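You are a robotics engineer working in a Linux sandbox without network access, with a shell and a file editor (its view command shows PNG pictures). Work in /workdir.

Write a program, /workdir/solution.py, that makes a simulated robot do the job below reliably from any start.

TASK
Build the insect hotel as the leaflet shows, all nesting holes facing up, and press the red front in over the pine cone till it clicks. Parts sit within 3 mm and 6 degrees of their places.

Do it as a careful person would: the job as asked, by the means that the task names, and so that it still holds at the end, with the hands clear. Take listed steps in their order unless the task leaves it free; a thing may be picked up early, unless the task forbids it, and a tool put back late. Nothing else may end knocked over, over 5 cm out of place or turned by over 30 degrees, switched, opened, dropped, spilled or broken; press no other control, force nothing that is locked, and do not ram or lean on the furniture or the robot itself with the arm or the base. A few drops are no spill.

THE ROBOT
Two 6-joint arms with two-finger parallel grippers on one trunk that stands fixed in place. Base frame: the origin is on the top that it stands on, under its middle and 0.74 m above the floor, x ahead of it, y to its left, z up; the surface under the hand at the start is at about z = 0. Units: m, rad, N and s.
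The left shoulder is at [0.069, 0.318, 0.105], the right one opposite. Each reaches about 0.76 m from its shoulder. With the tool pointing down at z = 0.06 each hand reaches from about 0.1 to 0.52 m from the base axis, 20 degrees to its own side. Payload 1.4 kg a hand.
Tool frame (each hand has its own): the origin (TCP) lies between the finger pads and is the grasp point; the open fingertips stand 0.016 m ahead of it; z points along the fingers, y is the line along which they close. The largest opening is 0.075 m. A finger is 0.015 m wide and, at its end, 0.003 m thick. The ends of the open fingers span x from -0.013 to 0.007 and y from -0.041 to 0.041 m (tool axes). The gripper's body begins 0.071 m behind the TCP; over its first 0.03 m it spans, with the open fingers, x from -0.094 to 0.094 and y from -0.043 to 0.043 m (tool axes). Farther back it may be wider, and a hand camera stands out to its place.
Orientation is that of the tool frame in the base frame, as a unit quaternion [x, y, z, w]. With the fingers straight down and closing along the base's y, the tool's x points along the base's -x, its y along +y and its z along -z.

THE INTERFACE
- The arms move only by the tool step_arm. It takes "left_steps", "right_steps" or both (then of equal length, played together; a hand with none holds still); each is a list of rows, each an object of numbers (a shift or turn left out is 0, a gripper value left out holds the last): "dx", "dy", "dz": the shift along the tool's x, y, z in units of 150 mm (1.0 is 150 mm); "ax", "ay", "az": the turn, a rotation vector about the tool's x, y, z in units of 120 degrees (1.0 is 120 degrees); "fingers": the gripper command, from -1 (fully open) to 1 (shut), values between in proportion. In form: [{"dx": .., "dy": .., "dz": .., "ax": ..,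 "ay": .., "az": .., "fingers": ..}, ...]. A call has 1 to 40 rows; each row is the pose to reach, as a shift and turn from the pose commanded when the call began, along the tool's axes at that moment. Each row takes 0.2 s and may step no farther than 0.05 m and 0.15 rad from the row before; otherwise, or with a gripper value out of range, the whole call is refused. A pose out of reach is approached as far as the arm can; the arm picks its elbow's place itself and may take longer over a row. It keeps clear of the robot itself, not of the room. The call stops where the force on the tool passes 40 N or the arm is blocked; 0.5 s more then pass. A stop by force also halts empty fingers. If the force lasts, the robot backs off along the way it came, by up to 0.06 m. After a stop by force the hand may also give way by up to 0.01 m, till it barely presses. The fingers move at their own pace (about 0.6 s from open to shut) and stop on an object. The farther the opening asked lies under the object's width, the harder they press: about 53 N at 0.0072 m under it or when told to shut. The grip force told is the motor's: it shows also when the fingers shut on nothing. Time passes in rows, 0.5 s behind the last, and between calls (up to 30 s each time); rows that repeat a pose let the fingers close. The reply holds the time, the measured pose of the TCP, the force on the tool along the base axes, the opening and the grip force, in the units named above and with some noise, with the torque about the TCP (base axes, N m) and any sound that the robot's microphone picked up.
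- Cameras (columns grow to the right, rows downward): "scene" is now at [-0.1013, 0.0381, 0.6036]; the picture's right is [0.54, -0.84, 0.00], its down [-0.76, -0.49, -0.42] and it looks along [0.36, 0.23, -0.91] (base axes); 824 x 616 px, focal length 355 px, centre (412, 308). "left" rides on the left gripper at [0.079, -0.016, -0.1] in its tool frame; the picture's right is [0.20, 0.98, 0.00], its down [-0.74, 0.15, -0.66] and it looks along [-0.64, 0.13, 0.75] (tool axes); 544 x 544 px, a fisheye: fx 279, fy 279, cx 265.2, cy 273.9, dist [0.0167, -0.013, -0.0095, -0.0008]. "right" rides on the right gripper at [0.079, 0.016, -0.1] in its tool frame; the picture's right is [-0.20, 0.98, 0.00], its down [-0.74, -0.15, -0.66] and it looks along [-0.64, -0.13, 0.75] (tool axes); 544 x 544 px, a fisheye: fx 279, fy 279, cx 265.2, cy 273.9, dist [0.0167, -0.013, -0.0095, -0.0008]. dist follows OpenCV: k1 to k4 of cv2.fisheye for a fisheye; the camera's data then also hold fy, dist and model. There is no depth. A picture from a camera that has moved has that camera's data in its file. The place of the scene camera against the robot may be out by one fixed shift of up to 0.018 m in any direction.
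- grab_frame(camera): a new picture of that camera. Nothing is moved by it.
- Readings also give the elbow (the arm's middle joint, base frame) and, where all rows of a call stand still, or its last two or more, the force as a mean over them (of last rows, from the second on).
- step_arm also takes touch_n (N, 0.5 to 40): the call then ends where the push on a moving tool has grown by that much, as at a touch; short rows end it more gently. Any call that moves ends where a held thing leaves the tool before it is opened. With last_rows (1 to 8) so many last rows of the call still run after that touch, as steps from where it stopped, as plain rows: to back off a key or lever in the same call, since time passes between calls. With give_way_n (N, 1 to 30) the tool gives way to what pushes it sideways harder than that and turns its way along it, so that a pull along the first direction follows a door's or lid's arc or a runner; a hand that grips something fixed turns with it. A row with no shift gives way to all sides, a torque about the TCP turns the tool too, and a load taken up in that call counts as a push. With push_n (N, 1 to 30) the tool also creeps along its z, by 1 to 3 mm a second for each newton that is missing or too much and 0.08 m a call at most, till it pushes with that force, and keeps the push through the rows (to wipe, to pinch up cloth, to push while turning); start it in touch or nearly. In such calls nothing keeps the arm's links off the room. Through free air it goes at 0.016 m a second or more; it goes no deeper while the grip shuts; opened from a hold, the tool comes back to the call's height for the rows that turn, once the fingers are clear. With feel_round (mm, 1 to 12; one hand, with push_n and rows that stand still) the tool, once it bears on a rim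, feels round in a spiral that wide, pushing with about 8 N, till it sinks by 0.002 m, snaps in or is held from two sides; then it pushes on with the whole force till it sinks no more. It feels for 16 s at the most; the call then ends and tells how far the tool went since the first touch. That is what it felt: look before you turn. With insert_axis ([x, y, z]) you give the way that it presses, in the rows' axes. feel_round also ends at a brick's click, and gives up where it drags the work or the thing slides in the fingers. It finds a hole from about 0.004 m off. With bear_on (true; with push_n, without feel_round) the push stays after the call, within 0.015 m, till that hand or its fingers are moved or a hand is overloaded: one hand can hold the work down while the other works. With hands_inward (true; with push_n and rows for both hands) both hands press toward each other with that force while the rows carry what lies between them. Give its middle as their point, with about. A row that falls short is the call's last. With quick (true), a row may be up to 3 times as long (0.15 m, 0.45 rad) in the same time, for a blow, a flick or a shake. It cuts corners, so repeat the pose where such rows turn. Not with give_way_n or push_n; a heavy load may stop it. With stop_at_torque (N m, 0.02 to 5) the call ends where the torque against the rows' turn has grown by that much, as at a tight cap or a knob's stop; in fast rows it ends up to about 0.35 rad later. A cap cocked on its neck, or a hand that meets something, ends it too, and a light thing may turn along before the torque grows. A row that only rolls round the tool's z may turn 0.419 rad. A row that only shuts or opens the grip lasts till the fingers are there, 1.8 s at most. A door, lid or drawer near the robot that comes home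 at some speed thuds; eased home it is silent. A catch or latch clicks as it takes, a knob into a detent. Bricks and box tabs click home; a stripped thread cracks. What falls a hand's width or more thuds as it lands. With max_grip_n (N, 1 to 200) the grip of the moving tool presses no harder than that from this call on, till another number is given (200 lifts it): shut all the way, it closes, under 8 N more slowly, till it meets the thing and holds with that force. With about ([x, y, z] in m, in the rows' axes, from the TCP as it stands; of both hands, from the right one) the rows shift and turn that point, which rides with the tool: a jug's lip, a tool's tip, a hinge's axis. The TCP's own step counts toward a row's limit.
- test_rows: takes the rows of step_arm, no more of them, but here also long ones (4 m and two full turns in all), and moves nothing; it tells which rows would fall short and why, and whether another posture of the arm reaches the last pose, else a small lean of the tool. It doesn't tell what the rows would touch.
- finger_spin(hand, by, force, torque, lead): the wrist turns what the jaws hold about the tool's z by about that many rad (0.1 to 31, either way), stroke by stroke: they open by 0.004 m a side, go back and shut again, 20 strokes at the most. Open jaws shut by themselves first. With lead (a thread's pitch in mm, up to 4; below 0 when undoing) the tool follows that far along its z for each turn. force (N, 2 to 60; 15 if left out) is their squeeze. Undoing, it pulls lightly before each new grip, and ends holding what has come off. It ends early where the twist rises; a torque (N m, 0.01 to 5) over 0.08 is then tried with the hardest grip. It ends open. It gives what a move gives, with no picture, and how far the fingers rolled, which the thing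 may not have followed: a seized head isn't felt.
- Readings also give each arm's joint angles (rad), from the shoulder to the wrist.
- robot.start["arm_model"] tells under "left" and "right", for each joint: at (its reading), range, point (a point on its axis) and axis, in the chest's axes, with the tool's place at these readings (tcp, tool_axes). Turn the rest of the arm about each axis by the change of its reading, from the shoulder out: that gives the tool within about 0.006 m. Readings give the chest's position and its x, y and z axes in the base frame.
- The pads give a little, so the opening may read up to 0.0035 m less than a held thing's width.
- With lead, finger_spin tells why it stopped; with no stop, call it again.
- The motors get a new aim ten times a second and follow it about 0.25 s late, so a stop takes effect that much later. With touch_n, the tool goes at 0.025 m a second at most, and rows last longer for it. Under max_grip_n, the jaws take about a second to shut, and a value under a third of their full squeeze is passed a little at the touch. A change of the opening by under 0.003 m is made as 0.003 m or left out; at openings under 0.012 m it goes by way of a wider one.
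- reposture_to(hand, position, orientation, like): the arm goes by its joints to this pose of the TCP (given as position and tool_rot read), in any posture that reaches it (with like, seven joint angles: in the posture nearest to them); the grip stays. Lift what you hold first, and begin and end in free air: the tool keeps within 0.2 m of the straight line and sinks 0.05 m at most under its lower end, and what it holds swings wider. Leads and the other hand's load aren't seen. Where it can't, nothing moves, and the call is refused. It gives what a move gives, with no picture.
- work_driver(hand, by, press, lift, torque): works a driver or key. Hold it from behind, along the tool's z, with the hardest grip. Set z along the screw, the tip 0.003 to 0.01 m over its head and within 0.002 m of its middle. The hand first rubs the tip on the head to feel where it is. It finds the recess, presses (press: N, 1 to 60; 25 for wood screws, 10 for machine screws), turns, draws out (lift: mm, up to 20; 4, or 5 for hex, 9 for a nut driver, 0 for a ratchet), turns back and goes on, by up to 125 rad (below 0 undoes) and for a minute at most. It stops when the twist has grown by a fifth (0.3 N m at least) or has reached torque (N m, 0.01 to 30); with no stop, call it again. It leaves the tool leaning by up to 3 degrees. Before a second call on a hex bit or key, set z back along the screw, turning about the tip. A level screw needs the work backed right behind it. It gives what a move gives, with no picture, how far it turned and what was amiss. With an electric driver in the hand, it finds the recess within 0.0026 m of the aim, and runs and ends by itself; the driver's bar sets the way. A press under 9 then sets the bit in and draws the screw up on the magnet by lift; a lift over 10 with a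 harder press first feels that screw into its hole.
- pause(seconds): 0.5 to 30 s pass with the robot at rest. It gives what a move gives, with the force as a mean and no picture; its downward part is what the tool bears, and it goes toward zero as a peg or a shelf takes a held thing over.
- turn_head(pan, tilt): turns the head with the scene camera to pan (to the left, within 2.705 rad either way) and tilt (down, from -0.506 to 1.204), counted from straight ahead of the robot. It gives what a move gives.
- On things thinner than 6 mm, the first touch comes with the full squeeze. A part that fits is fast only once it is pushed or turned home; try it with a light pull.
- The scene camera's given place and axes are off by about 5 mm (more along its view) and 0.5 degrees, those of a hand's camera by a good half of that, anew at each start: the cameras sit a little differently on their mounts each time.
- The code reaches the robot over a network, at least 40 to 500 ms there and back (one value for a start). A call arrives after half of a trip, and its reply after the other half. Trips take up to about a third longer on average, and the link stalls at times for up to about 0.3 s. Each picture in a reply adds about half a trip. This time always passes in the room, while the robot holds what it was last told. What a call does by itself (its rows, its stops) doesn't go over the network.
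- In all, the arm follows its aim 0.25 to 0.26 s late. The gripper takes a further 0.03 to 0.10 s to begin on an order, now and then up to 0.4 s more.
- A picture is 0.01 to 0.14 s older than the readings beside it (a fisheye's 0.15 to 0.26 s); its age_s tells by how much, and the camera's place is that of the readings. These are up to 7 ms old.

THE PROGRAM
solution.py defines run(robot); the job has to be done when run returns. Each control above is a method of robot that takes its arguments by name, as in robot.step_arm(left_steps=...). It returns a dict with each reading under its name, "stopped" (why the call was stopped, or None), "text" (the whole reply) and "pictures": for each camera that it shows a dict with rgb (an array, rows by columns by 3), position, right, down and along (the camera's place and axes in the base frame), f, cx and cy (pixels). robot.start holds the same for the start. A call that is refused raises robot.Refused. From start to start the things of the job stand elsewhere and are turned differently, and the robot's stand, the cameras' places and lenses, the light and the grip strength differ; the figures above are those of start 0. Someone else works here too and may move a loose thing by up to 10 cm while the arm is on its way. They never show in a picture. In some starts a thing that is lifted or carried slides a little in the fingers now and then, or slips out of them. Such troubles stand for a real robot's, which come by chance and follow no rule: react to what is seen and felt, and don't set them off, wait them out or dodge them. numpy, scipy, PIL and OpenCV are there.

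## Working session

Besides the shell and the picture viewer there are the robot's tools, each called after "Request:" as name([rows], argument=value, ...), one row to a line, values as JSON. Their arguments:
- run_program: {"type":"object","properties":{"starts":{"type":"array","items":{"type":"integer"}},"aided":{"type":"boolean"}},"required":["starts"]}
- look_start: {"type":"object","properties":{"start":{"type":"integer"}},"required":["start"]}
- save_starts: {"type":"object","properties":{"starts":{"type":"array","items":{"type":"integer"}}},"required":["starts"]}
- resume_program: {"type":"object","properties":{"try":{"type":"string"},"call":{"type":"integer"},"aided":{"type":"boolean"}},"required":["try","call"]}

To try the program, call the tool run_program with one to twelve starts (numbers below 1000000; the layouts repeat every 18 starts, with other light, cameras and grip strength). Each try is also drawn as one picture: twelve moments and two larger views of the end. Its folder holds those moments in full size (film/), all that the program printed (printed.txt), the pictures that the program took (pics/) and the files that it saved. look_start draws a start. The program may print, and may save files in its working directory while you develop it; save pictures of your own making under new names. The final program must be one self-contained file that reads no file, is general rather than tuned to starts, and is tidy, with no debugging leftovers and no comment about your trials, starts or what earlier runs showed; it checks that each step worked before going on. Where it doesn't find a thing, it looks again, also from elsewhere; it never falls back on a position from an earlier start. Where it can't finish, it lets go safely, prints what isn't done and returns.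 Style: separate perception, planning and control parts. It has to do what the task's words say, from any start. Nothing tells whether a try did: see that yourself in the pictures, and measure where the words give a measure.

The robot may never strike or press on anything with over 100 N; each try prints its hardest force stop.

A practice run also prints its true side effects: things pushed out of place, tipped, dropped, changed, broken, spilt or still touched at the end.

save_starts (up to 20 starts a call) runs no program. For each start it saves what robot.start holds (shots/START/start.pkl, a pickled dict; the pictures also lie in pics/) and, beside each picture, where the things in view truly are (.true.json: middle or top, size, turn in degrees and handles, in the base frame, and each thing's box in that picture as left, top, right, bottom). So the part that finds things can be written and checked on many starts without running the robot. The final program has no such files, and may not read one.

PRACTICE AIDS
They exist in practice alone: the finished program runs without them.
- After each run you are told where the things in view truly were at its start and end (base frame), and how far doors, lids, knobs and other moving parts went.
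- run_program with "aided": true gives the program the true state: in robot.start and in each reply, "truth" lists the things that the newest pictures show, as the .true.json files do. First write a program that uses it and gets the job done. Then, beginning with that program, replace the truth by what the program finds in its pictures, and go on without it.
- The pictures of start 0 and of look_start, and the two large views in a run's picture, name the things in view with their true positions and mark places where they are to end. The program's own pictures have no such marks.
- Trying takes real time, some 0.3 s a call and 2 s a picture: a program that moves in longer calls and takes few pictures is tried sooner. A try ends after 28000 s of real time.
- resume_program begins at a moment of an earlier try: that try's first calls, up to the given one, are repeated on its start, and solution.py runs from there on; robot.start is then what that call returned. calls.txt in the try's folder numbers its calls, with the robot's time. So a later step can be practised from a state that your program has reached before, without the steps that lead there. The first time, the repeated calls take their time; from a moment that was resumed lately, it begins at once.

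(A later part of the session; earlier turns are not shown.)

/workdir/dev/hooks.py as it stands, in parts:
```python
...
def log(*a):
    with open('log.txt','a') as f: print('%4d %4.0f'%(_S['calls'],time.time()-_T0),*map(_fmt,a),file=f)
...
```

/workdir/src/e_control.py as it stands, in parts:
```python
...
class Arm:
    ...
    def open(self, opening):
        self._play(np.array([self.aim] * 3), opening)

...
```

View /workdir/view/a.png

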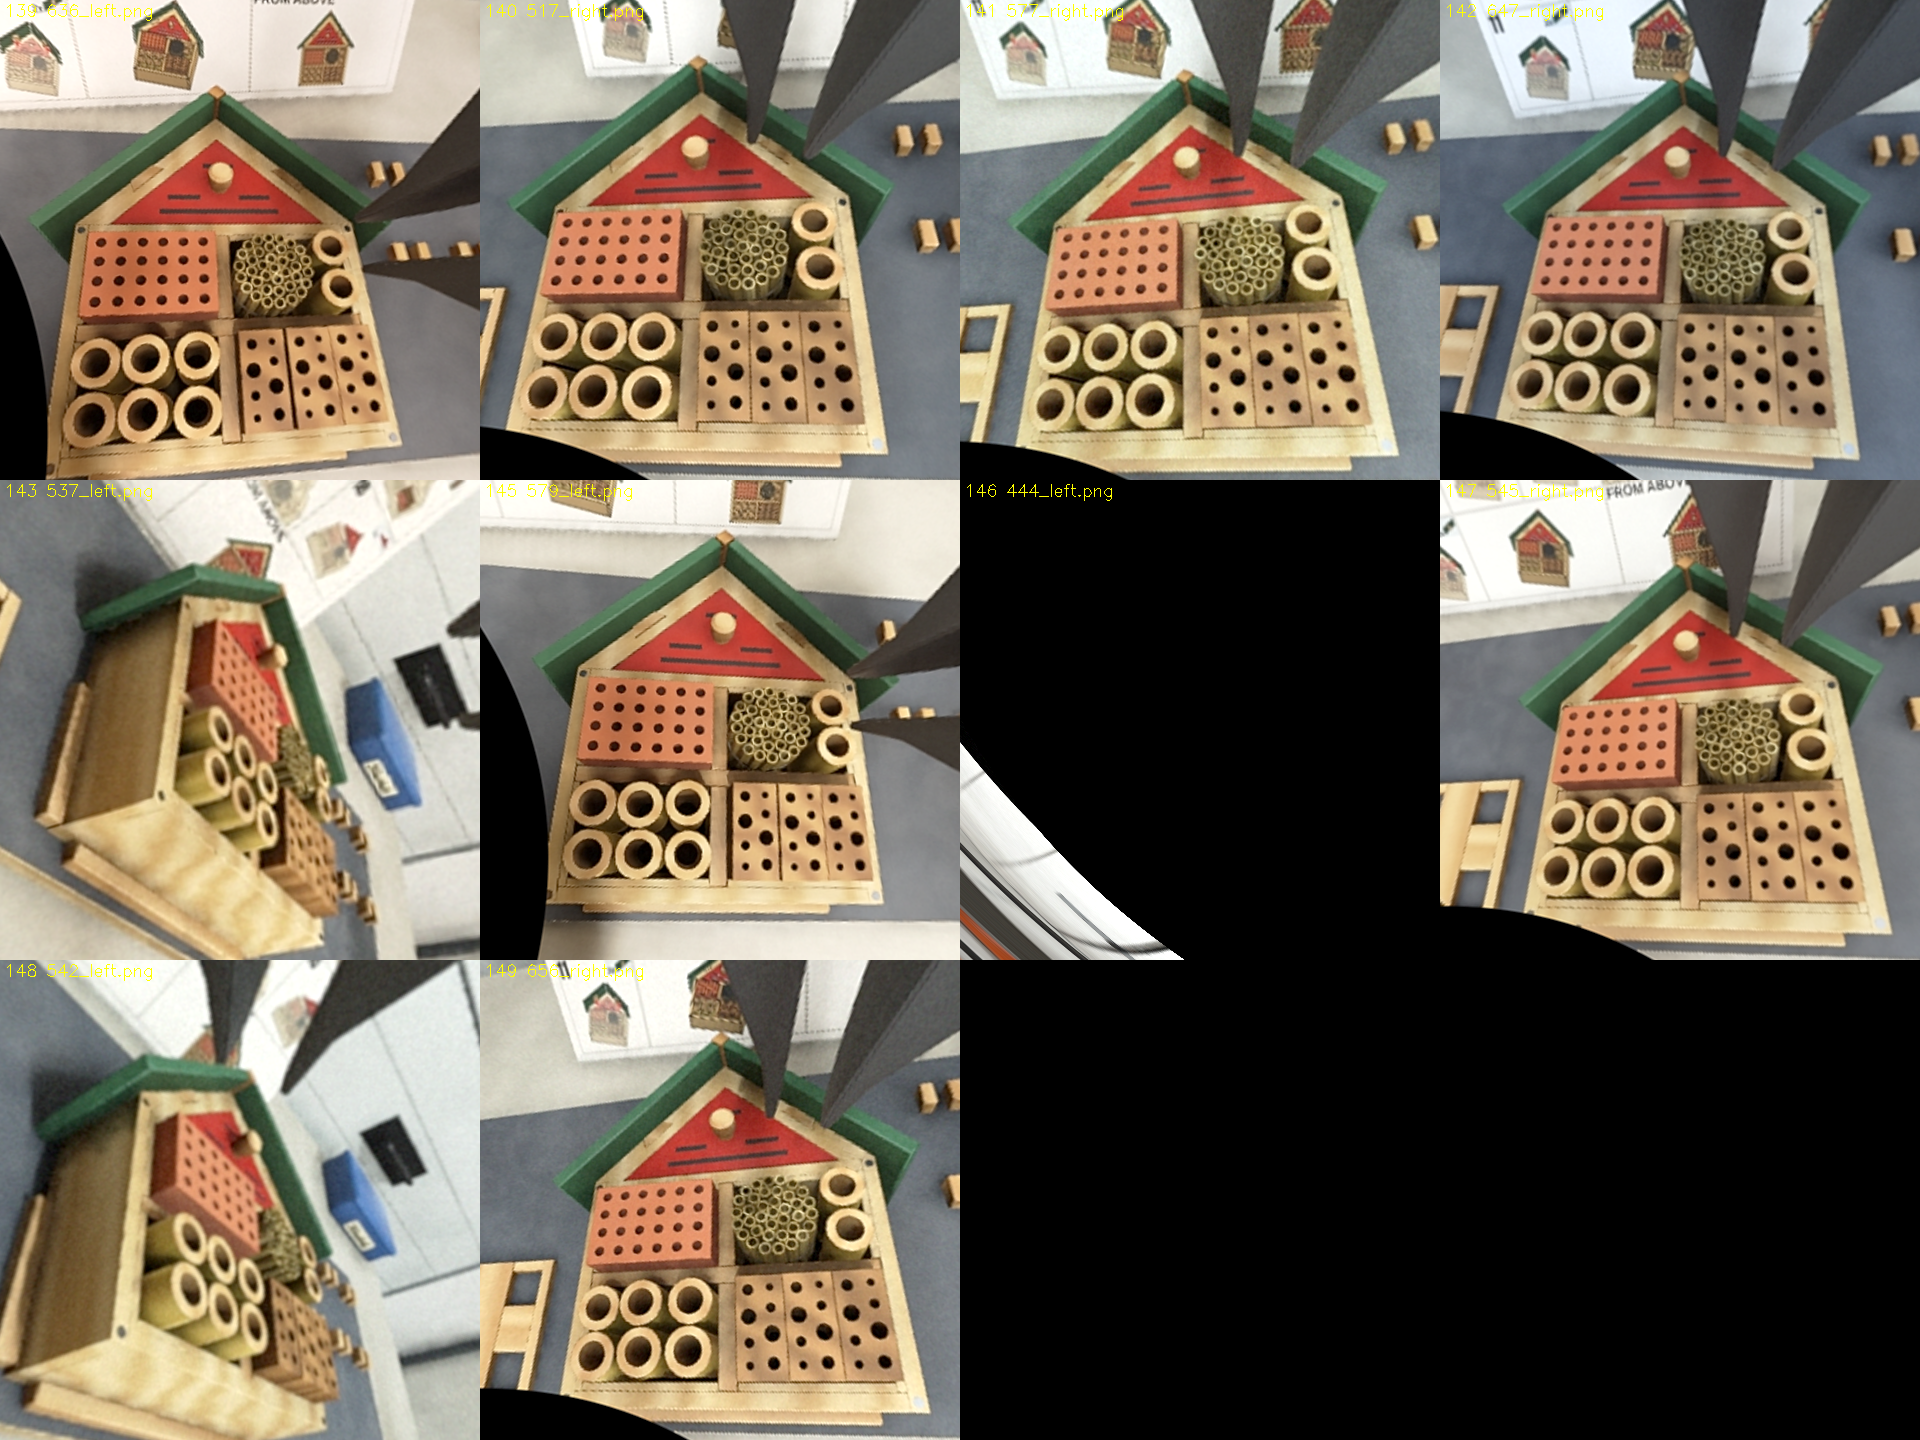

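```bash
cd /workdir; cat dev/slips.py; for r in 033 034 035 036 037 038 039 040 041; do for d in runs/${r}_*; do grep -n "held thing left" -B6 $d/log.txt | grep -q "pine cone\|anew\|GAUGE" && echo $d; done; done; cat src/d2_planner.py
```

```text
import glob,re,sys
for f in sorted(glob.glob('/workdir/runs/%s_start*/log.txt'%sys.argv[1])):
    L=open(f).read().split('\n')
    if any('DROPPED' in l for l in L): continue
    for i,l in enumerate(L):
        if 'left the tool' in l or ('slipped out' in l and not any('left the tool' in x for x in L[max(0,i-4):i])):
            leg=[x for x in L[:i] if ' LEG ' in x]
            if not leg: continue
            leg=leg[-1]; sh=[x for x in L[:i] if ' shut ' in x][-1]
            fg=[x for x in L[max(0,i-2):i+5] if 'forget' in x]
            name=leg.split('<')[0].split()[4]
            nx=[x for x in L[i:] if ' LEG ' in x and name in x]
            p=lambda s:'(%.0f,%.0f,%.0f)'%tuple(map(float,re.search(r'<(\S+) (\S+) (\S+)',s).groups()))
            print(f.split('/')[3],name,'call+%d'%(int(l.split()[0])-int(sh.split()[0])),p(leg),'lost',p(fg[0]) if fg else '')
runs/035_start206
runs/037_start240
runs/039_start252
runs/039_start254
runs/039_start256
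runs/039_start257
runs/040_start260
runs/041_start146


def way_up(tools):
    """The direction nearest to straight up in which open fingers come off what lies between them."""
    closing = tools[..., :3, 1]
    return unit([0, 0, 1] - closing * closing[..., 2:])


def hovering(tools, corners):
    """The tool poses, drawn back along their way up till the fingertips are clear of a part with these corners."""
    up = way_up(tools)[..., None, :]
    height = np.sum(corners * up, axis=-1).max(axis=-1) - np.sum(apply(tools, FINGERTIPS) * up, axis=-1).min(axis=-1)
    drawn = tools.copy()
    drawn[..., :3, 3] += up[..., 0, :] * (height[..., None] + 12 * MM)
    return drawn


SCOOPS = np.array([np.eye(4)] + [shift(0, 12 * MM * side, 10 * MM) @ turn(0, -25 * DEG * side)
                                 @ shift(0, -40 * MM * side, -16 * MM) for side in SIDES])


def lower_finger(tools):
    """The side (1 or -1) of the finger that is right under the other one, or 0."""
    return -(tools[..., 2, 1] / 0.9).astype(int)


def scooping(tools):
    """The tool poses for grasps that may be level, at the edge of a board that lies on its key.

    There the hand slants and opens fully, so that its lower finger goes under the edge and tips the board up.
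    """
    return tools @ SCOOPS[lower_finger(tools)]


def drawn_back(tools):
    """Where scooping tools start to slide along the ground."""
    drawn = tools.copy()
    drawn[..., :2, 3] -= 16 * MM * tools[..., :2, 2]
    return drawn


def flanking(point, normal):
    """Tool poses that have the tips of the shut fingers at this point and a flank of them facing along the level normal."""
    yaw = np.arctan2(normal[1], normal[0])
    tools = np.array([turn(2, yaw + side * np.pi / 2) @ turn(1, np.pi + pitch * DEG)
                      for side in SIDES for pitch in range(-40, 50, 10)])
    tips = apply(tools, FINGERTIPS)
    tools[:, :3, 3] = point - np.column_stack([tips[..., :2].mean(axis=1), tips[..., 2].min(axis=1)])
    return tools


class Leg:
    """One carry: the arm takes the thing with `grasp` (the tool in the thing's axes), opened to `opening`.

    It brings it to the pose `station` on the table, or else into its seat; either turned by `symmetry`.
    With a `width` of zero, the shut fingers only shove it there.
    """

    def __init__(self, thing, arm, grasp, width, opening, station, symmetry):
        self.thing, self.arm, self.grasp, self.width = thing, arm, grasp, width
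        self.is_scoop = lower_finger(thing.pose @ grasp) != 0
        self.opening = FULL_OPENING if self.is_scoop else opening
        self.station, self.symmetry = station, symmetry


class Planner:
    """Chooses part, arm and grasp, by way of stations on the table where no one grasp does it all.

    Its cost tables have the axes arm, pose, symmetry and grasp.
    """

    CLEARANCES, RELEASE, ELBOW_ROOM, REGRASP = (18 * MM, 8 * MM), 6 * MM, 0.16, 2.5

    def __init__(self, scene, arms, obstacles, kind):
        self.scene, self.arms, self.obstacles, self.kind = scene, arms, obstacles, kind

    def _costs(self, arm, poses, tools, openings, obstacles, seat=None):
        """What it costs the arm to hold the part in each pose with that tool pose, and to open the fingers there."""
        way = [tools, hovering(tools, apply(poses, self.kind.shape.corners))]
        if seat:
            way += [self.scene.hotel @ step @ inverse(poses[0]) @ tools for step in (seat.above, seat.way[-1])]
        postures = np.array([arm.model.angles(step, 2) for step in way])
        margin, ease = arm.kinematics.margin(postures).min(axis=0), leeway(arm, postures).min(axis=0)
        frames = arm.model.frames(np.nan_to_num(postures[0]))
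        drop = np.maximum(-headroom(frames, openings, obstacles), 0)
        if seat and seat.hand is not None:
            drop = np.where(gap(tools, self.scene.hotel @ seat.hand)[1] < 3 * DEG, 0.0, 1.0)
        crowding = np.clip((-headroom(frames, openings, obstacles, True) - drop) / (10 * MM), 0, 1)
        costs = np.maximum(1 - ease / 0.25, 0) ** 2 + np.maximum(0.04 - ease, 0) / 0.025 + 6 * (ease < 0)
        costs += drop / (15 * MM if seat else 0.6 * MM) + 0.5 * crowding
        costs += 1 + tools[:, 2, 2] + 3 * np.abs(tools[:, 2, 1])
        if seat and self.kind is FRONT:
            costs += np.linalg.norm(frames[:, 3:5, :2, 3] - tools[:, None, :2, 3], axis=2).sum(axis=1) / 0.1
        if seat and self.kind in (BOARD, BLOCK):
            costs += 1.5 * self.REGRASP * (tools[:, 2, 2] > -np.cos(36 * DEG))
        for setback in arm.setbacks:
            distance = np.linalg.norm(tools[:, :2, 3] - setback[:2, 3], axis=1)
            costs += 3 * np.exp(-(distance / 0.025) ** 2 - (gap(tools, setback)[1] / 0.35) ** 2)
        return np.where((margin > 0.04) & (ease > -0.12) & (drop <= (seat.drop if seat else 3 * MM)), costs, np.inf)

    def _table(self, poses, clearance, without=None, seat=None):
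        """The costs of all grasps of the part in these poses, with the fingers opened by so much."""
        kind = self.kind
        tools = poses[:, None, None] @ (kind.symmetries[:, None] @ kind.grasps)
        costs = np.full((len(self.arms), *tools.shape[:3]), np.inf)
        scoops = (lower_finger(tools) != 0) & kind.at_thin_edge & (without is not None)
        tools[scoops] = scooping(tools[scoops])
        for arm, table in zip(self.arms, costs):
            chosen = np.argwhere((tools[..., 2, 2] < -0.3) & (scoops | (np.abs(tools[..., 2, 1]) < (0.75 if without else 0.55))))
            chosen = chosen[arm.kinematics.margin(arm.kinematics.angles(tools[tuple(chosen.T)])) > -0.03]
            obstacles = self.obstacles(arm, without)
            for first in range(0, len(chosen), 1000):
                index = pose, _, grasp = tuple(chosen[first:first + 1000].T)
                openings = np.where(scoops[index], FULL_OPENING, np.minimum(kind.widths[grasp] + clearance, FULL_OPENING))
                table[index] = self._costs(arm, poses[pose], tools[index], openings, obstacles, seat)
            index = np.nonzero(scoops & np.isfinite(table))
            if len(index[0]):
                at_start = self._costs(arm, poses[index[0]], drawn_back(tools[index]), FULL_OPENING, obstacles)
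                table[index] = np.maximum(table[index], at_start)
        return costs

    def _stations(self, without=None):
        """Poses in which the part can be put down on free and even ground."""
        kind, obstacles = self.kind, Obstacles(self.scene.bodies(without))
        places = apply(self.scene.jig, grid(*WORK_AREA, 0.015))
        places[:, 2] = self.scene.ground(places)
        reach = np.min([np.linalg.norm(places[:, :2] - arm.kinematics.base[:2], axis=1) for arm in self.arms], axis=0)
        places = places[(reach > 0.17) & (reach < 0.42) & (places[:, 2] < (MAT_TOP + 1) * MM)]
        stations = []
        for rest in kind.rests:
            turns = len(kind.symmetries) if rest is UPRIGHT else 1
            for yaw in np.arange(0, 360 / turns, 30) * DEG:
                pose = shift(z=-apply(rest, kind.shape.corners)[:, 2].min()) @ turn(2, yaw) @ rest
                footprint = places[:, None] + apply(pose, kind.inside) * 1.15
                free = places[(obstacles.height(footprint, 3).max(axis=1) < places[:, 2] + 2 * MM)
                              & (np.abs(self.scene.off_the_mat(footprint)).min(axis=1) > 10 * MM)
                              & (np.ptp(self.scene.ground(footprint), axis=1) == 0)]
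                if len(free):
                    middle = np.linalg.norm(free - [0.2, 0, 0], axis=1).argmin()
                    stations += [make_pose(place) @ pose for place in free[spread_out(free, middle, 40 if turns > 2 else 14)]]
        return np.reshape(stations, (-1, 4, 4))

    def _best_leg(self, things, targets, stations):
        """The cheapest leg and its cost, given the cost table of the places to go to: the seat, then the stations."""
        best, least = None, np.inf
        onward = targets.min(axis=(1, 2))[:, None, None] + self.kind.grasp_costs
        for thing, (narrow, clearance) in itertools.product(things, enumerate(self.CLEARANCES)):
            costs = self._table(thing.pose[None], clearance, thing) + onward + 0.7 * narrow + thing.troubles
            if costs.min() < least:
                least = costs.min()
                arm, _, symmetry, grasp = np.unravel_index(costs.argmin(), costs.shape)
                target, turned = np.unravel_index(targets[arm, ..., grasp].argmin(), targets.shape[1:3])
                symmetry, width = self.kind.symmetries[symmetry], self.kind.widths[grasp]
                best = Leg(thing, self.arms[arm], symmetry @ self.kind.grasps[grasp], width, min(width + clearance, FULL_OPENING),
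                           stations[target - 1] if target else None, self.kind.symmetries[turned] @ inverse(symmetry))
        return best, least

    def toward(self, seat, things):
        """The first leg of the best way to get one of these things into the seat, or None."""
        only = things[0] if len(things) == 1 else None
        targets = into_seat = self._table((self.scene.hotel @ seat.pose)[None], self.RELEASE, only, seat)
        leg, cost = self._best_leg(things, into_seat, None)
        if cost > self.REGRASP + 1:
            stations = self._stations()
            at_stations = self._table(stations, self.CLEARANCES[0])
            for _ in range(4):
                onward = at_stations + targets.min(axis=(1, 2))[:, None, None] + self.kind.grasp_costs
                targets = np.hstack([into_seat, at_stations + onward.min(axis=(0, 2, 3))[:, None, None] + self.REGRASP])
            leg, cost = self._best_leg(things, targets, stations)
        log("plan", self.kind.name, cost, into_seat.min(axis=(1, 2, 3)))  # dev
        return leg

    def aside(self, thing, place):
        """A leg that only takes this part well away from a place, or None."""
        stations = self._stations()
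        stations = stations[np.linalg.norm(stations[:, :3, 3] - place, axis=1) > self.ELBOW_ROOM]
        costs = self._table(np.array([thing.pose, *stations]), self.CLEARANCES[0])
        costs[:, 0] = np.inf
        costs[:, 1:] += self.REGRASP * (1 - stations[:, 2, 2, None, None])
        return self._best_leg([thing], costs, stations)[0]

    def shove(self, thing):
        """For a flat part that no hand can take, a leg that shoves it to where one is likely to, or None."""
        obstacles, points = Obstacles(self.scene.bodies(thing)), apply(thing.pose, self.kind.shape.points)
        ground, best, least = self.scene.ground(thing.position[None])[0], None, np.inf
        axes = [unit(side * axis * [1, 1, 0]) for axis in thing.pose[:3, :3].T for side in SIDES if abs(axis[2]) < 0.5]
        for normal, offset, length in itertools.product(axes, (-0.025, 0, 0.025), (0.05, 0.1, 0.15)):
            behind = ((points - thing.position) @ normal).min() - 12 * MM
            start = thing.position + behind * normal + offset * np.cross([0, 0, 1], normal)
            moves = np.outer(np.linspace(0, length, 16), unit(thing.position - start))
            track = apply(inverse(self.scene.jig), thing.position + moves)[:, :2]
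            outside = np.abs(track - np.clip(track, *WORK_AREA.T)).sum(axis=1)
            if outside[-1] > outside[0] or obstacles.headroom(points + moves[4:, None], 0).min() < -4 * MM:
                continue
            goal = shift(*moves[-1, :2], self.scene.ground(thing.position + moves[-1:])[0] - ground) @ thing.pose
            doubts = nudged(goal, [[0, 0, 0, 0, 0, yaw] for yaw in (-0.2, 0, 0.2)])
            onward = np.minimum(self._table(doubts, self.CLEARANCES[0], thing).min(axis=(0, 2, 3)), 12).mean() + 5 * length
            tools = flanking(np.append(start[:2], ground + 4 * MM), normal)
            for arm in self.arms if onward < least else ():
                room = self.obstacles(arm, thing)
                costs = onward + np.max([self._costs(arm, thing.pose[None], shift(*move) @ tools, 0.0, room)
                                         for move in moves[::3]], axis=0)
                if costs.min() < least:
                    least, grasp = costs.min(), inverse(thing.pose) @ tools[costs.argmin()]
                    best = Leg(thing, arm, grasp, 0.0, 0.0, goal, np.eye(4))
        log("shove", least)  # dev
        return best

    def refuge(self, arm):
        """A station at which the arm can put down what it holds, or None."""
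        poses = (self._stations(arm.held)[:, None] @ self.kind.symmetries).reshape(-1, 4, 4)
        poses = poses[(poses @ inverse(arm.grip))[:, 2, 2] < -0.3]
        opening = min(arm.opening + self.CLEARANCES[0], FULL_OPENING)
        costs = self._costs(arm, poses, poses @ inverse(arm.grip), opening, self.obstacles(arm, arm.held))
        return poses[costs.argmin()] if np.isfinite(costs).any() else None
```

```bash
cd /workdir; cat src/c3_scene.py src/d1_room.py; cat dev/t13.py; cat dev/lib.py
```

```text
class Thing:
    """One part. `seat` is set once it sits in the hotel, `ends_known` once it is clear which way round it is."""

    def __init__(self, kind, pose):
        self.kind, self.pose = kind, pose
        self.seat, self.troubles = None, 0
        self.ends_known = kind.marks is None and kind is not CONE

    def turn_right_way_round(self, views, scene, lead=1.0):
        """Takes on the likeliest of the poses that differ only in where the holes or the key are.

        Returns those that the views don't rule out.
        """
        poses, others = self.pose @ self.kind.lookalikes, scene.shapes(self)
        verdicts = np.array([-1.0 if pose[2, 2] < -0.9 and scene.is_in_a_stand(pose)
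                             else shows_marks(self.kind, pose, views, others) for pose in poses])
        second, best = np.sort(verdicts)[-2:]
        self.pose, self.ends_known = poses[verdicts.argmax()], best >= max(1, second + 0.5) or second <= -lead < best
        if self.ends_known:
            views = best_views(views, self.kind.shape, self.pose, others)
            self.pose = Fit(self.kind.shape, self.pose, views, spread(2 * MM, 0.02), 6, others).pose
        return poses[verdicts > -1]

    @property
    def position(self):
        return self.pose[:3, 3]

    @property
    def corners(self):
        return apply(self.pose, self.kind.shape.corners)


class Scene:
    """All that is known about what stands where. `lost_at` tells for a kind of part where one was last lost."""

    ROBOT = [box((-130, 30), (-32, 32), (0, 750)), turned_body([(60, 0), (60, 60)])]
    ROBOT += [turned_body([(46, 0), (46, 140)], (60, y)) for y in (-300, 300)]
    ROBOT += [box((22, 98), (y - 102, y + 102), (0, 12)) for y in (-300, 300)]

    def __init__(self, hotel):
        self.jig = self.hotel = hotel
        self.robot = np.eye(4)
        self.things, self.lost_at = [], {}

    def move_hotel(self, pose):
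        for thing in self.things:
            if thing.seat:
                thing.pose = pose @ inverse(self.hotel) @ thing.pose
        self.hotel = pose

    def shapes(self, without=None):
        return [(HOTEL, self.hotel)] + [(thing.kind.shape, thing.pose) for thing in self.things if thing is not without]

    def bodies(self, without=None):
        """The corners of each convex body that an arm must keep off."""
        groups = [(self.ROBOT, self.robot), (TRAY.solids + BACKDROP, self.jig)]
        groups += [(shape.solids, pose) for shape, pose in self.shapes(without)]
        return [apply(pose, solid.corners) for solids, pose in groups for solid in solids]

    def occupied(self, points, depth, hotel=HOTEL_BULK):
        """Which points lie this deep in something."""
        shapes = [(hotel, self.hotel), (TRAY, self.jig), *self.shapes()[1:]]
        return np.any([shape.distance(apply(inverse(pose), points)) < -depth for shape, pose in shapes], axis=0)

    def off_the_mat(self, points):
        """How far the points lie beside the mat; negative over it."""
        local, corners = apply(inverse(self.jig), points)[..., :2], TRAY.solids[0].corners[:, :2]
        return np.maximum(corners.min(axis=0) - local, local - corners.max(axis=0)).max(axis=-1)

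    def ground(self, points):
        """The height of table, mat, rack or stands under these points."""
        local, heights = apply(inverse(self.jig), points)[..., :2], np.zeros(points.shape[:-1])
        for solid in TRAY.solids:
            low, high = solid.corners.min(axis=0), solid.corners.max(axis=0)
            heights[np.all((local > low[:2]) & (local < high[:2]), axis=-1)] = high[2]
        return heights

    def slope(self, point, radius):
        """A level vector toward where the ground around the point is higher; zero if it is even."""
        ring = apply(turn(2, np.arange(24) * 15 * DEG), [[1.0, 0, 0]])[:, 0]
        return (self.ground(point + radius * ring) @ ring).round(6)

    def is_in_a_stand(self, pose):
        beside = apply(pose, MM * np.array([(42 * end, 9 * side, -30 * pose[2, 2]) for end in SIDES for side in SIDES]))
        return np.mean(self.ground(beside) > (MAT_TOP + 9) * MM) >= 0.5

    def is_at_the_hotel(self, thing):
        """Whether the part is in the hotel, on it, or where a roof board is to go."""
        x, y, _ = apply(inverse(self.hotel), thing.position)
        return HOTEL_BULK.distance(np.array([x, y, 0.03])) < (25 if x > GABLE_BASE * MM else 10) * MM

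    def sits_well(self, thing, pose):
        """Whether a part in this pose would be in its seat."""
        error = inverse(self.hotel @ thing.seat.pose) @ pose
        return np.linalg.norm(error[:2, 3]) < thing.seat.slack and error[2, 3] < 4 * MM and error[2, 2] > np.cos(8 * DEG)

    def empty_seats(self):
        return [seat for seat in SEATS if not any(thing.seat is seat for thing in self.things)]

    def loose(self, kind=None):
        return [thing for thing in self.things if not thing.seat and kind in (None, thing.kind)]

    def missing(self, kind):
        return sum(seat.kind is kind for seat in SEATS) - sum(thing.kind is kind for thing in self.things)


def grid(xs, ys, step):
    """Points at z = 0 that fill a rectangle."""
    return np.stack(np.meshgrid(np.arange(*xs, step), np.arange(*ys, step), [0.0]), axis=-1).reshape(-1, 3)


def table_colours(view, points):
    """The colours with which these points of the table show."""
    pixels = view.project(points[view.shows(points)]).astype(int)
    return view.rgb[pixels[:, 1], pixels[:, 0]].astype(float)


def white_of(colours):
    """The bare table's colour, from samples of which some lie in shadow or on other things."""
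    colours = colours[colours.min(axis=1) >= np.percentile(colours.min(axis=1), 40)] + 1
    return np.median(colours / colours[:, 1:2], axis=0) * np.median(colours[:, 1])


def find_hotel(view):
    """The hotel's pose on the table as the scene camera shows it, or None."""
    view.white = white_of(table_colours(view, grid((0.05, 0.16), (-0.2, 0.2), 0.01)))
    places = grid((0.15, 0.55), (-0.5, 0.5), 0.01)
    inside = grid((-0.06, 0.1), (-0.08, 0.09), 0.02) + [0, 0, 0.045]
    wooden = has_colour(view.tints(places[:, None] + inside), HOTEL_COLOUR).mean(axis=1)
    for _ in range(4):
        place = places[(wooden >= wooden.max() - 0.03) & (np.linalg.norm(places - places[wooden.argmax()], axis=1) < 0.08)]
        fit = search(HOTEL, make_pose(place.mean(axis=0)), [view], spread((0.02, 0.02, 0.01), (0.01, 0.01, 0.12)), tries=10)
        if fit.support > 0.5:
            return level_pose(*fit.pose[:2, 3], 0, yaw_of(fit.pose))
        wooden[np.linalg.norm(places - place.mean(axis=0), axis=1) < 0.1] = 0
    return None


def find_mount(views, opening, mount):
    """A hand camera's pose in the tool's axes, from where the fingers show in its views."""
    views = [copy.copy(view) for view in views]
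    for view in views:
        view.pose, view.blockers = mount, [(FINGER_RAIL, np.eye(4), 0.0)]
    fingers = Shape(finger_solids(opening, FINGER_LOOKS), spacing=2 * MM)
    return inverse(search(fingers, np.eye(4), views, spread(3 * MM, 0.005), tries=4).pose) @ mount


def arm_blockers(arm, camera):
    """The parts of an arm, as things that stand in a camera's way."""
    frames, gripper = arm.model.frames(arm.angles), gripper_shape(round(arm.opening, 3))
    blockers = [(shape, frames[joint], 5 * MM) for joint, shape in ARM_LINKS]
    if camera == arm.hand:
        return blockers + [(gripper, frames[-1], 1.5 * MM)]
    return blockers + [(gripper, frames[-1], 3 * MM), (CAMERA_MAST, frames[-1], 5 * MM)]


# =============================================================================
# Planning
# =============================================================================

class Mishap(Exception):
    """A step can't be done or didn't work."""


class Jam(Mishap):
    """A part doesn't go into its seat."""


class Obstacles:
    """Height maps of all that stands on the table, each grown sideways by one of RADII (millimetres)."""

    RADII = (1, 4, 9, 14, 45)
    CORNER, SIZE = np.array([-450, -1000]), np.array([1400, 2000])

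    def __init__(self, bodies):
        outlines = []
        for corners in bodies:
            cells = (corners[:, :2] / MM - self.CORNER).round().astype(np.int32)
            outlines.append((int(np.ceil(corners[:, 2].max() / MM - 0.2)), cv2.convexHull(cells)))
        self.maps = [np.zeros(self.SIZE[::-1], np.int16) for _ in self.RADII]
        for height, outline in sorted(outlines, key=lambda item: item[0]):
            for heights, radius in zip(self.maps, self.RADII):
                cv2.fillConvexPoly(heights, outline, height)
                cv2.polylines(heights, [outline], True, height, 2 * radius)

    def height(self, points, level):
        cells = np.clip((points[..., :2] / MM - self.CORNER + 0.5).astype(np.int32), 0, self.SIZE - 1)
        return self.maps[level][cells[..., 1], cells[..., 0]] * MM

    def headroom(self, points, level):
        """How far each row of points can sink before it comes within that level's radius of something."""
        return (points[..., 2] - self.height(points, level)).min(axis=-1) - self.RADII[level] * MM


def surface_points(solids, spacing):
    """The solids' corners and further points all over them."""
    shares = np.array([(i, j, 16 - i - j) for i in range(17) for j in range(17 - i)]) / 16
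    points = np.vstack([solid.corners for solid in solids]
                       + [shares @ solid.corners[face] for solid in solids for face in solid.hull.simplices])
    return points[np.unique((points / spacing).round(), axis=0, return_index=True)[1]]


FINGER_PROBES = [surface_points(finger_solids(20 * MM, FINGER_BULK[:2]), 5 * MM),
                 surface_points(finger_solids(20 * MM, FINGER_BULK[1:]), 13 * MM)]
BODY_PROBES = surface_points([PALM, CAMERA_BOX, CAMERA_BRACKET], 25 * MM)
HAND_PROBES = surface_points([PALM, CAMERA_BOX, CAMERA_BRACKET, *FINGER_RAIL.solids], 25 * MM)
OWN_PROBES = MM * np.array([(7, y, z) for z in (16, -20, -56, -80, -100) for y in (-43, 0, 43)]
                           + [(x, y, z) for x in (-30, -65) for z in (-25, -56, -100) for y in (-43, 43)]
                           + [(-92, y, -56) for y in (-25, 25)])


def distance_from_box(points, low, high):
    return np.linalg.norm(points - np.clip(points, MM * np.array(low), MM * np.array(high)), axis=-1)


def leeway(arm, postures):
    """As the joints' margin, but also small where the hand or its camera comes near the upper link or an arm's foot."""
    frames = arm.kinematics.frames(np.nan_to_num(postures))
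    points = apply(frames[..., -1, :, :], np.vstack([OWN_PROBES, arm.model.mount[:3, 3] + [10 * MM, 0, 0]]))
    from_link = distance_from_box(apply(inverse(frames[..., 2, :, :]), points), (0, -12, -264), (0, 12, 0)) - 44 * MM
    from_link[..., -1] -= 10 * MM
    from_shoulder = distance_from_box(apply(inverse(frames[..., 1, :, :]), points), (-40, -30, -100), (17, 30, 17)) - 28 * MM
    points[..., 1] = np.abs(points[..., 1])
    points[..., :2] -= np.abs(arm.kinematics.base[:2])
    from_foot = np.minimum(distance_from_box(points, (-36, -100, 0), (36, 100, 60)) - 10 * MM,
                           distance_from_box(points, (0, 0, 0), (0, 0, 140)) - 58 * MM)
    return np.minimum(arm.kinematics.margin(postures), np.min([from_link, from_shoulder, from_foot], axis=(0, -1)) / 0.15)


def headroom(frames, openings, obstacles, generous=False):
    """For a stack of postures, how far the arm could sink before it comes too near to an obstacle."""
    tools, joints = frames[:, -1], frames[..., :3, 3]
    links = [joints[:, a] + share * (joints[:, b] - joints[:, a]) for a, b in ((1, 2), (2, 3), (3, 4))
             for share in (0.5, 0.75, 1)][2:]
    links += [joints[:, 4] + 55 * MM * side * frames[:, 4, :3, 0] for side in SIDES]
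    rooms = [obstacles.headroom(np.stack(links, axis=1), 4),
             obstacles.headroom(apply(tools, HAND_PROBES if generous else BODY_PROBES), 2 + generous)]
    outward = tools[:, None, :3, 1] * np.reshape(openings / 2 - 10 * MM, (-1, 1, 1))
    for level, probes in enumerate(FINGER_PROBES):
        rooms.append(obstacles.headroom(apply(tools, probes) + np.sign(probes[:, 1:2]) * outward, level + generous))
    return np.min(rooms, axis=0)


class Router:
    """Finds a way through free air for one arm, with what it holds, as a list of postures."""

    TIGHT, ROOMY, HIGH = 1, 2, 3

    def __init__(self, arm, obstacles):
        self.arm, self.obstacles = arm, obstacles
        self.load = arm.held and apply(arm.grip, surface_points(arm.held.kind.shape.solids, 10 * MM))

    def route(self, start, goal):
        """The shortest way that clears whatever part may stand on the table, or else a roomy one, or any."""
        firsts, lasts = ([end] + [via for via in self._raised(end) if self._grade(end, via, [end]) > 0][:5]
                         for end in (start, goal))
        detours = np.random.default_rng(0).uniform(np.minimum(start, goal) - [0.3, 0.6, 0.4, 0.2, 0.2, 0.3],
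                                                   np.maximum(start, goal) + [0.3, 0.0, 0.1, 0.2, 0.2, 0.3], (200, 6))
        detours = detours[leeway(self.arm, detours) > 0.1]
        detours = detours[self._headroom(self.arm.model.frames(detours), True) > 30 * MM][:20]
        grade = functools.lru_cache(None)(lambda first, second: self._grade(np.array(first), np.array(second), [start, goal]))
        for wanted, middles in ((self.HIGH, [[]]), (self.ROOMY, [[]]), (self.ROOMY, detours[:, None]),
                                (self.TIGHT, [[], *detours[:, None]])):
            ways = [list(dict.fromkeys(map(tuple, [start, first, *middle, last, goal])))
                    for first, middle, last in itertools.product(firsts, middles, lasts)]
            for way in sorted(ways, key=self._effort):
                if all(grade(*stretch) >= wanted for stretch in zip(way, way[1:])):
                    return np.array(way[1:] or way)
        raise Mishap("no free way for the arm")

    def _effort(self, way):
        """How long a way is. With a load its height counts too, for the load might fall."""
        height = self.arm.kinematics.tool(np.array(way))[:, 2, 3].max() if self.arm.held else 0
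        return np.abs(np.diff(way, axis=0)).max(axis=1).sum() + 0.05 * len(way) + 10 * height

    def _raised(self, posture):
        """Postures that have the tool higher up than this one."""
        tool, across = self.arm.model.tool(posture), np.array([np.sin(posture[0]), -np.cos(posture[0]), 0])
        vias = []
        for height in (0.045, 0.08, 0.115, 0.17):
            options = self.arm.model.angles(nudged(tool, [[0, 0, height, *(lean * across)] for lean in np.arange(0, 0.8, 0.1)]))
            vias += list(options[leeway(self.arm, options) > 0.04][:1])
        vias += [posture - change for change in ([0, 0.3, 0, 0, 0, 0], [0, 0.2, 0.3, -0.3, 0, 0], [0, 0.3, 0.4, 0, 0, 0])]
        return [via for via in vias if leeway(self.arm, via) > 0.02]

    def _headroom(self, frames, generous):
        room = headroom(frames, self.arm.opening, self.obstacles, generous)
        if self.load is not None:
            room = np.minimum(room, self.obstacles.headroom(apply(frames[:, -1], self.load), 3 if generous else 1))
        return room

    def _grade(self, first, second, ends):
        """How free a stretch is, or zero. Near the ends of the way it may be as tight as they are."""
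        frames = self.arm.model.frames(np.linspace(first, second, 3 + int(np.abs(second - first).max() / 0.03)))
        ends = self.arm.model.frames(np.array(ends))
        if self._headroom(frames, False).min() < min(2 * MM, self._headroom(ends, False).min() - 0.5 * MM):
            return 0
        distance, angle = np.transpose([gap(frames[:, -1], end[-1]) for end in ends], (1, 0, 2))
        frames = frames[(distance + 0.05 * angle).min(axis=0) > 85 * MM]
        if self._headroom(frames, True).min(initial=1) < 8 * MM:
            return self.TIGHT
        lowest = apply(frames[:, -1], FINGERTIPS if self.load is None else self.load)[..., 2].min(initial=1)
        return self.HIGH if lowest > 88 * MM else self.ROOMY


AHEAD, BESIDE_THE_FINGERS = [(-0.2, 0, 1)], [(-0.45, 0.6, 0.68), (-0.45, -0.6, 0.68)]
BEFORE_THE_FINGERS = [(0.05, y, 1) for y in (-0.5, -0.25, 0, 0.25, 0.5)]


def viewpoints(arm, point, distances, obstacles, sights=AHEAD):
    """Free postures from which the hand's camera sees the point along one of the sights, and the camera's places."""
    random = np.random.default_rng(0)
    cameras = np.tile(np.eye(4), (12000 * len(sights), 1, 1))
    cameras[:, :3, :3] = Rotation.random(len(cameras), random_state=0).as_matrix()
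    in_camera = np.repeat(unit(np.array(sights)) @ arm.model.mount[:3, :3], 12000, axis=0)
    sight = np.sum(cameras[:, :3, :3] * in_camera[:, None], axis=2)
    cameras[:, :3, 3] = point - sight * random.uniform(*distances, (len(cameras), 1))
    postures = arm.model.angles(cameras[sight[:, 2] < -0.35] @ inverse(arm.model.mount), 1)
    postures = postures[(leeway(arm, postures) > 0.12) & (np.abs(postures[:, 4]) < 1.0)]
    frames = arm.model.frames(postures)
    free = headroom(frames, arm.opening, obstacles, True) > 25 * MM
    free &= apply(frames[:, -1], np.vstack([BODY_PROBES, PINCH[:3, 3]]))[..., 2].min(axis=1, initial=1) > 125 * MM
    return postures[free], (frames[free, -1] @ arm.model.mount)[:, :3, 3]
import sys; _a=sys.argv[1:]; sys.argv=['x','z']
exec(open('/workdir/dev/t4.py').read())
rng=np.random.default_rng(int(_a[0]))
cases=[(256,217,113,18,135,0),(2,217,113,18,113,90)] if _a[0]=='0' else []
for k in range(int(_a[1])):
    while 1:
        x,y=rng.uniform(-170,228),rng.uniform(-140,330)
        if rng.random()<.4: x=rng.uniform(215,228)
        if HOTEL_BULK.distance(np.array([x*MM,y*MM,.03]))>.03 and not (-100<x<55 and 125<y) and not 180<x<215: break
    cases.append((rng.choice([0,1,2,4,6,10,16]),x,y,19+12*(-84<x<195),rng.choice([73,113,135]),rng.uniform(0,360)))
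for s,x,y,z,tilt,yaw in cases:
    shop=shop_for(s,15); sc=shop.scene
    chain(shop,Thing(CONE,sc.jig@shift(x*MM,y*MM,z*MM)@turn(2,yaw*DEG)@turn(1,tilt*DEG)),SEATS[15],'%d (%d %d) t%d y%d'%(s,x,y,tilt,yaw))
import glob,pickle,sys,time,json,os
os.environ.setdefault('OMP_NUM_THREADS','1'); os.environ.setdefault('OPENBLAS_NUM_THREADS','1')
for _f in sorted(glob.glob('/workdir/src/*.py')): exec(compile(open(_f).read(),_f,'exec'))
np.set_printoptions(precision=2,suppress=True,linewidth=200)
OFF={0:(.35,.25),1:(.4,.2),7:(.4,.2),13:(.4,.2),4:(.4,.1),8:(.4,.1),11:(.4,.1),12:(.4,.1),16:(.4,-.05),10:(.4,-.1),6:(.4,-.2)}
def true_hotel(s): o=OFF.get(s%18,(.4,0)); return shift(o[0]-.105,o[1]+.02)
BYNAME={k.name:k for k in KINDS}
def draw(v,items,sc=1,gam=1):
    im=cv2.resize((255*(v.rgb/255.)**gam).astype(np.uint8),None,fx=sc,fy=sc,interpolation=cv2.INTER_CUBIC)
    for n,it in enumerate(items):
        for u in v.outline(*it)[2]: cv2.circle(im,tuple((((u+.5)*sc-.5)*16).round().astype(int)),8,[(0,255,255),(255,0,255),(0,255,0),(0,0,255)][n%4],-1,cv2.LINE_AA,4)
    return np.ascontiguousarray(im[...,::-1])
def sheet(ims,cols,out='/workdir/view/a.png'):
    h,w=max(i.shape[0] for i in ims),max(i.shape[1] for i in ims); ims=[np.pad(i,((0,h-i.shape[0]),(0,w-i.shape[1]),(0,0))) for i in ims]
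    while len(ims)%cols: ims.append(ims[0]*0)
    cv2.imwrite(out,np.vstack([np.hstack(ims[i:i+cols]) for i in range(0,len(ims),cols)]))
_SH={}
def load_view(f):
    d=pickle.load(open(f,'rb')); v=View.__new__(View); v.__dict__=d; v.rgb=cv2.imdecode(d['rgb'],-1); bl=[]
    for cs,p,g in d['blockers']:
        k=np.vstack(cs).tobytes()
        if k not in _SH: _SH[k]=Shape([Solid(c) for c in cs],spacing=1)
        bl.append((_SH[k],p,g))
    v.blockers=bl; return v
def rundir(s,n=None): return sorted(glob.glob('/workdir/runs/%s_start%d'%('%03d'%n if n else '*',s)))[-1]
def survey_dir(s): return rundir(s,9 if s in(0,5) else 10 if s in(2,3,4,6,7,8,9) else 11)
def run_hotel(d):
    w=[l for l in open(d+'/log.txt') if ' hotel <' in l][0].split('<')[1].split(); return level_pose(float(w[0])*MM,float(w[1])*MM,0,float(w[3][3:])*DEG)
def load_run(d): return run_hotel(d),[load_view(f) for f in sorted(glob.glob(d+'/views/*.pkl'))]
exec(open('/workdir/dev/hooks.py').read().split('def log')[0])
VERB=[os.environ.get('V')]
def log(*a):
    if VERB[0]: print(*map(_fmt,a))
def all_truth(s,V,H):
    out=[]
    for v in V[::-1]:
        for t in v.truth or []:
            if t['name'] in [*BYNAME,'gable front'] and not any(o['name']==t['name'] and np.linalg.norm(np.subtract(o['centre'],t['centre']))<.01 for o in out): out.append(dict(t))
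    for t in out: t['p']=apply(H@inverse(true_hotel(s)),t['centre']); t['kind']=BYNAME.get(t['name'],FRONT)
    return out
def repose(H,V):
    for v in V[17:]:
        f=Fit(TRAY,H,[v],carried(spread(2*MM,.006),v.pose,H),12,[(HOTEL,H)]); log('    marks tray',f.support,f.count)
        if f.support>.4: v.pose=H@inverse(f.pose)@v.pose
class FakeRobot:
    def __init__(s,n): s.start=pickle.load(open('/workdir/shots/%d/start.pkl'%n,'rb'))
    def grab_frame(s,camera): return s.start
def fake_shop(s):
    shop=Workshop(FakeRobot(s)); shop.scene=sc=Scene(true_hotel(s)); M=true_hotel(s)@inverse(run_hotel(survey_dir(s)))
    for n,p in pickle.load(open('/workdir/dev/scene%d.pkl'%s,'rb')):
        p=M@p; k=BYNAME[n]
        if k is BOARD and p[0,0]<0: p=p@turn(2,np.pi)
        if abs(p[2,2])<.5 and sc.off_the_mat(apply(p,[0,0,.03]))<sc.off_the_mat(p[:3,3]): p=p@UPSIDE_DOWN
        sc.things.append(Thing(k,p))
    while sc.missing(TUBE): sc.things.append(Thing(TUBE,make_pose({0:(.3,.649,.046),7:(.245,.57,.046)}[s])))
    return shop
```

```bash
cd /workdir; python - <<'E'
import glob,re,numpy as np
OFF={0:(.35,.25),1:(.4,.2),7:(.4,.2),13:(.4,.2),4:(.4,.1),8:(.4,.1),11:(.4,.1),12:(.4,.1),16:(.4,-.05),10:(.4,-.1),6:(.4,-.2)}
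for f in sorted(glob.glob('runs/033_*/log.txt')+glob.glob('runs/041_*/log.txt')):
    s=int(f.split('start')[1].split('/')[0]); o=OFF.get(s%18,(.4,0)); out=[]
    for l in open(f):
        if ' LEG ' in l and 'to None' not in l:
            p=re.findall(r'<(\S+) (\S+) (\S+)',l); nm=l.split('<')[0].split()[4]
            out.append('%s(%.0f,%.0f)'%(nm[:3],float(p[2][0])-o[0]*1e3+105,float(p[2][1])-o[1]*1e3-20))
    print(s,' '.join(out))
E
cat dev/t4.py | head -50
```

```text
120 bri(112,-473) bri(-22,-337) tub(-120,489) tub(-120,489) boa(10,-127) boa(22,-488)
121 bri(-139,-220) boa(-4,-190)
122 tub(-64,495) boa(-168,120) boa(-92,-540)
123 blo(102,-556) tub(115,179) tub(-36,464) boa(-200,104) boa(-108,-556)
124 blo(-66,-522) blo(84,-538) blo(-34,-282) tub(-30,468) boa(-197,154) boa(-50,-462)
125 bri(-131,-17) boa(-176,118) boa(-205,-497)
126 tub(-174,317) tub(-174,317) boa(-26,-268)
127 tub(-20,-313) tub(-64,-463) boa(9,-147) boa(-21,-178)
128 boa(-146,-169) boa(-114,-559) boa(-84,-529)
129 tub(-123,-13) boa(-18,-193) boa(-108,-538)
139 bri(-138,-217) tub(-202,488) tub(-61,-456) tub(-61,-456) tub(-108,-217) boa(12,-171)
140 boa(-11,-205) boa(-87,-550)
141 blo(-18,-449) bri(-112,-14) bri(-127,-15) tub(-40,481) boa(-172,120) boa(-78,-539)
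142 blo(-181,-543) blo(-44,-139) blo(-44,-139) boa(-149,-123) boa(-76,-529)
143 bri(-126,-15) tub(-111,-15) boa(-173,119) boa(-195,-496)
145 tub(-161,357) tub(-73,-469) boa(-12,-319) boa(-162,-363)
146 
147 boa(-31,-192) boa(-106,-537)
148 bri(-135,-120) tub(41,481) boa(60,-134) boa(17,-494)
149 tub(-58,501) blo(-42,-534) blo(2,-279) bri(-12,-279) tub(-28,456) boa(-12,-189) boa(-87,-534)
__name__='x'
exec(open('/workdir/dev/refind.py').read())
def chain(shop,th,seat,tag=''):
    sc=shop.scene; sc.things.append(th); PL=Planner(sc,shop.arms,shop.obstacles,th.kind); t=time.time(); o=_fmt(th.pose)
    for k in range(6):
        leg=PL.toward(seat,[th])
        if leg is None: o+=' NONE'; break
        o+=' %s%s p%d'%(leg.arm.hand[0],((leg.grasp@PINCH)[:3,3]*1e3).round().astype(int),np.degrees(np.arccos(-(th.pose@leg.grasp)[2,2])))
        if leg.station is None: o+=' SEAT'; break
        th.pose=leg.station@leg.symmetry; o+='>%s'%th.pose[2,:3].round().astype(int)
    print(tag,o,'%.0fs'%((time.time()-t)/(k+1)),flush=True); sc.things.remove(th)
def shop_for(s,n):
    shop=fake_shop(s%18); sc=shop.scene
    for seat in SEATS[:n+1]:
        th=sc.loose(seat.kind)[0]
        if seat is SEATS[n]: sc.things.remove(th)
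        else: th.pose=sc.hotel@seat.pose; th.seat=seat
    return shop
if sys.argv[1]=='a':
  for s,n,p in ((57,0,'<398.6 -95.7 16.6 yaw-161.6 lean-18.4,71.6 LYING>'),(57,1,'<461.6 -304.6 35.7 yaw-174.4 lean1.4,50.6>'),(55,0,'<390.8 65.3 31.0 yaw23.2 lean23.2,-66.8 LYING>'),
    (60,18,'<395.7 -502.0 30.2 yaw-179.8 lean-0.2,89.7 LYING>'),(62,18,'<457.5 -206.9 33.6 yaw-177.4 lean-1.8,80.8 DOWN>'),(54,18,'<247.8 -40.2 51.7 yaw59.2 lean0.0,-0.0 DOWN>'),
    (56,15,'<547.4 195.8 19.2 yaw-5.5 lean-66.4,5.1 DOWN>')):
    shop=shop_for(s,n); M=shop.scene.jig@inverse(run_hotel(rundir(s,24))); chain(shop,Thing(SEATS[n].kind,M@P(p)),SEATS[n],s)
elif sys.argv[1]=='b':
  rng=np.random.default_rng(1)
  for s in (0,1,4,2,16,10,6):
    for n in (17,18):
      shop=shop_for(s,n); sc=shop.scene; ys=[y for y in (-290,-355) if not any(abs(apply(inverse(sc.jig),t.position)[1]-y*MM)<.02 for t in sc.loose())]
      y=ys[rng.integers(len(ys))]; side=rng.choice([-1,1]) if n==18 else (1 if y==-290 else -1)
      chain(shop,Thing(BOARD,sc.jig@level_pose(.105,(y+side*25)*MM,.030,rng.normal()*.2)@turn(0,-side*np.pi/2)),SEATS[n],'%d %d key %s'%(s,n,'up' if side>0 else 'down'))
```

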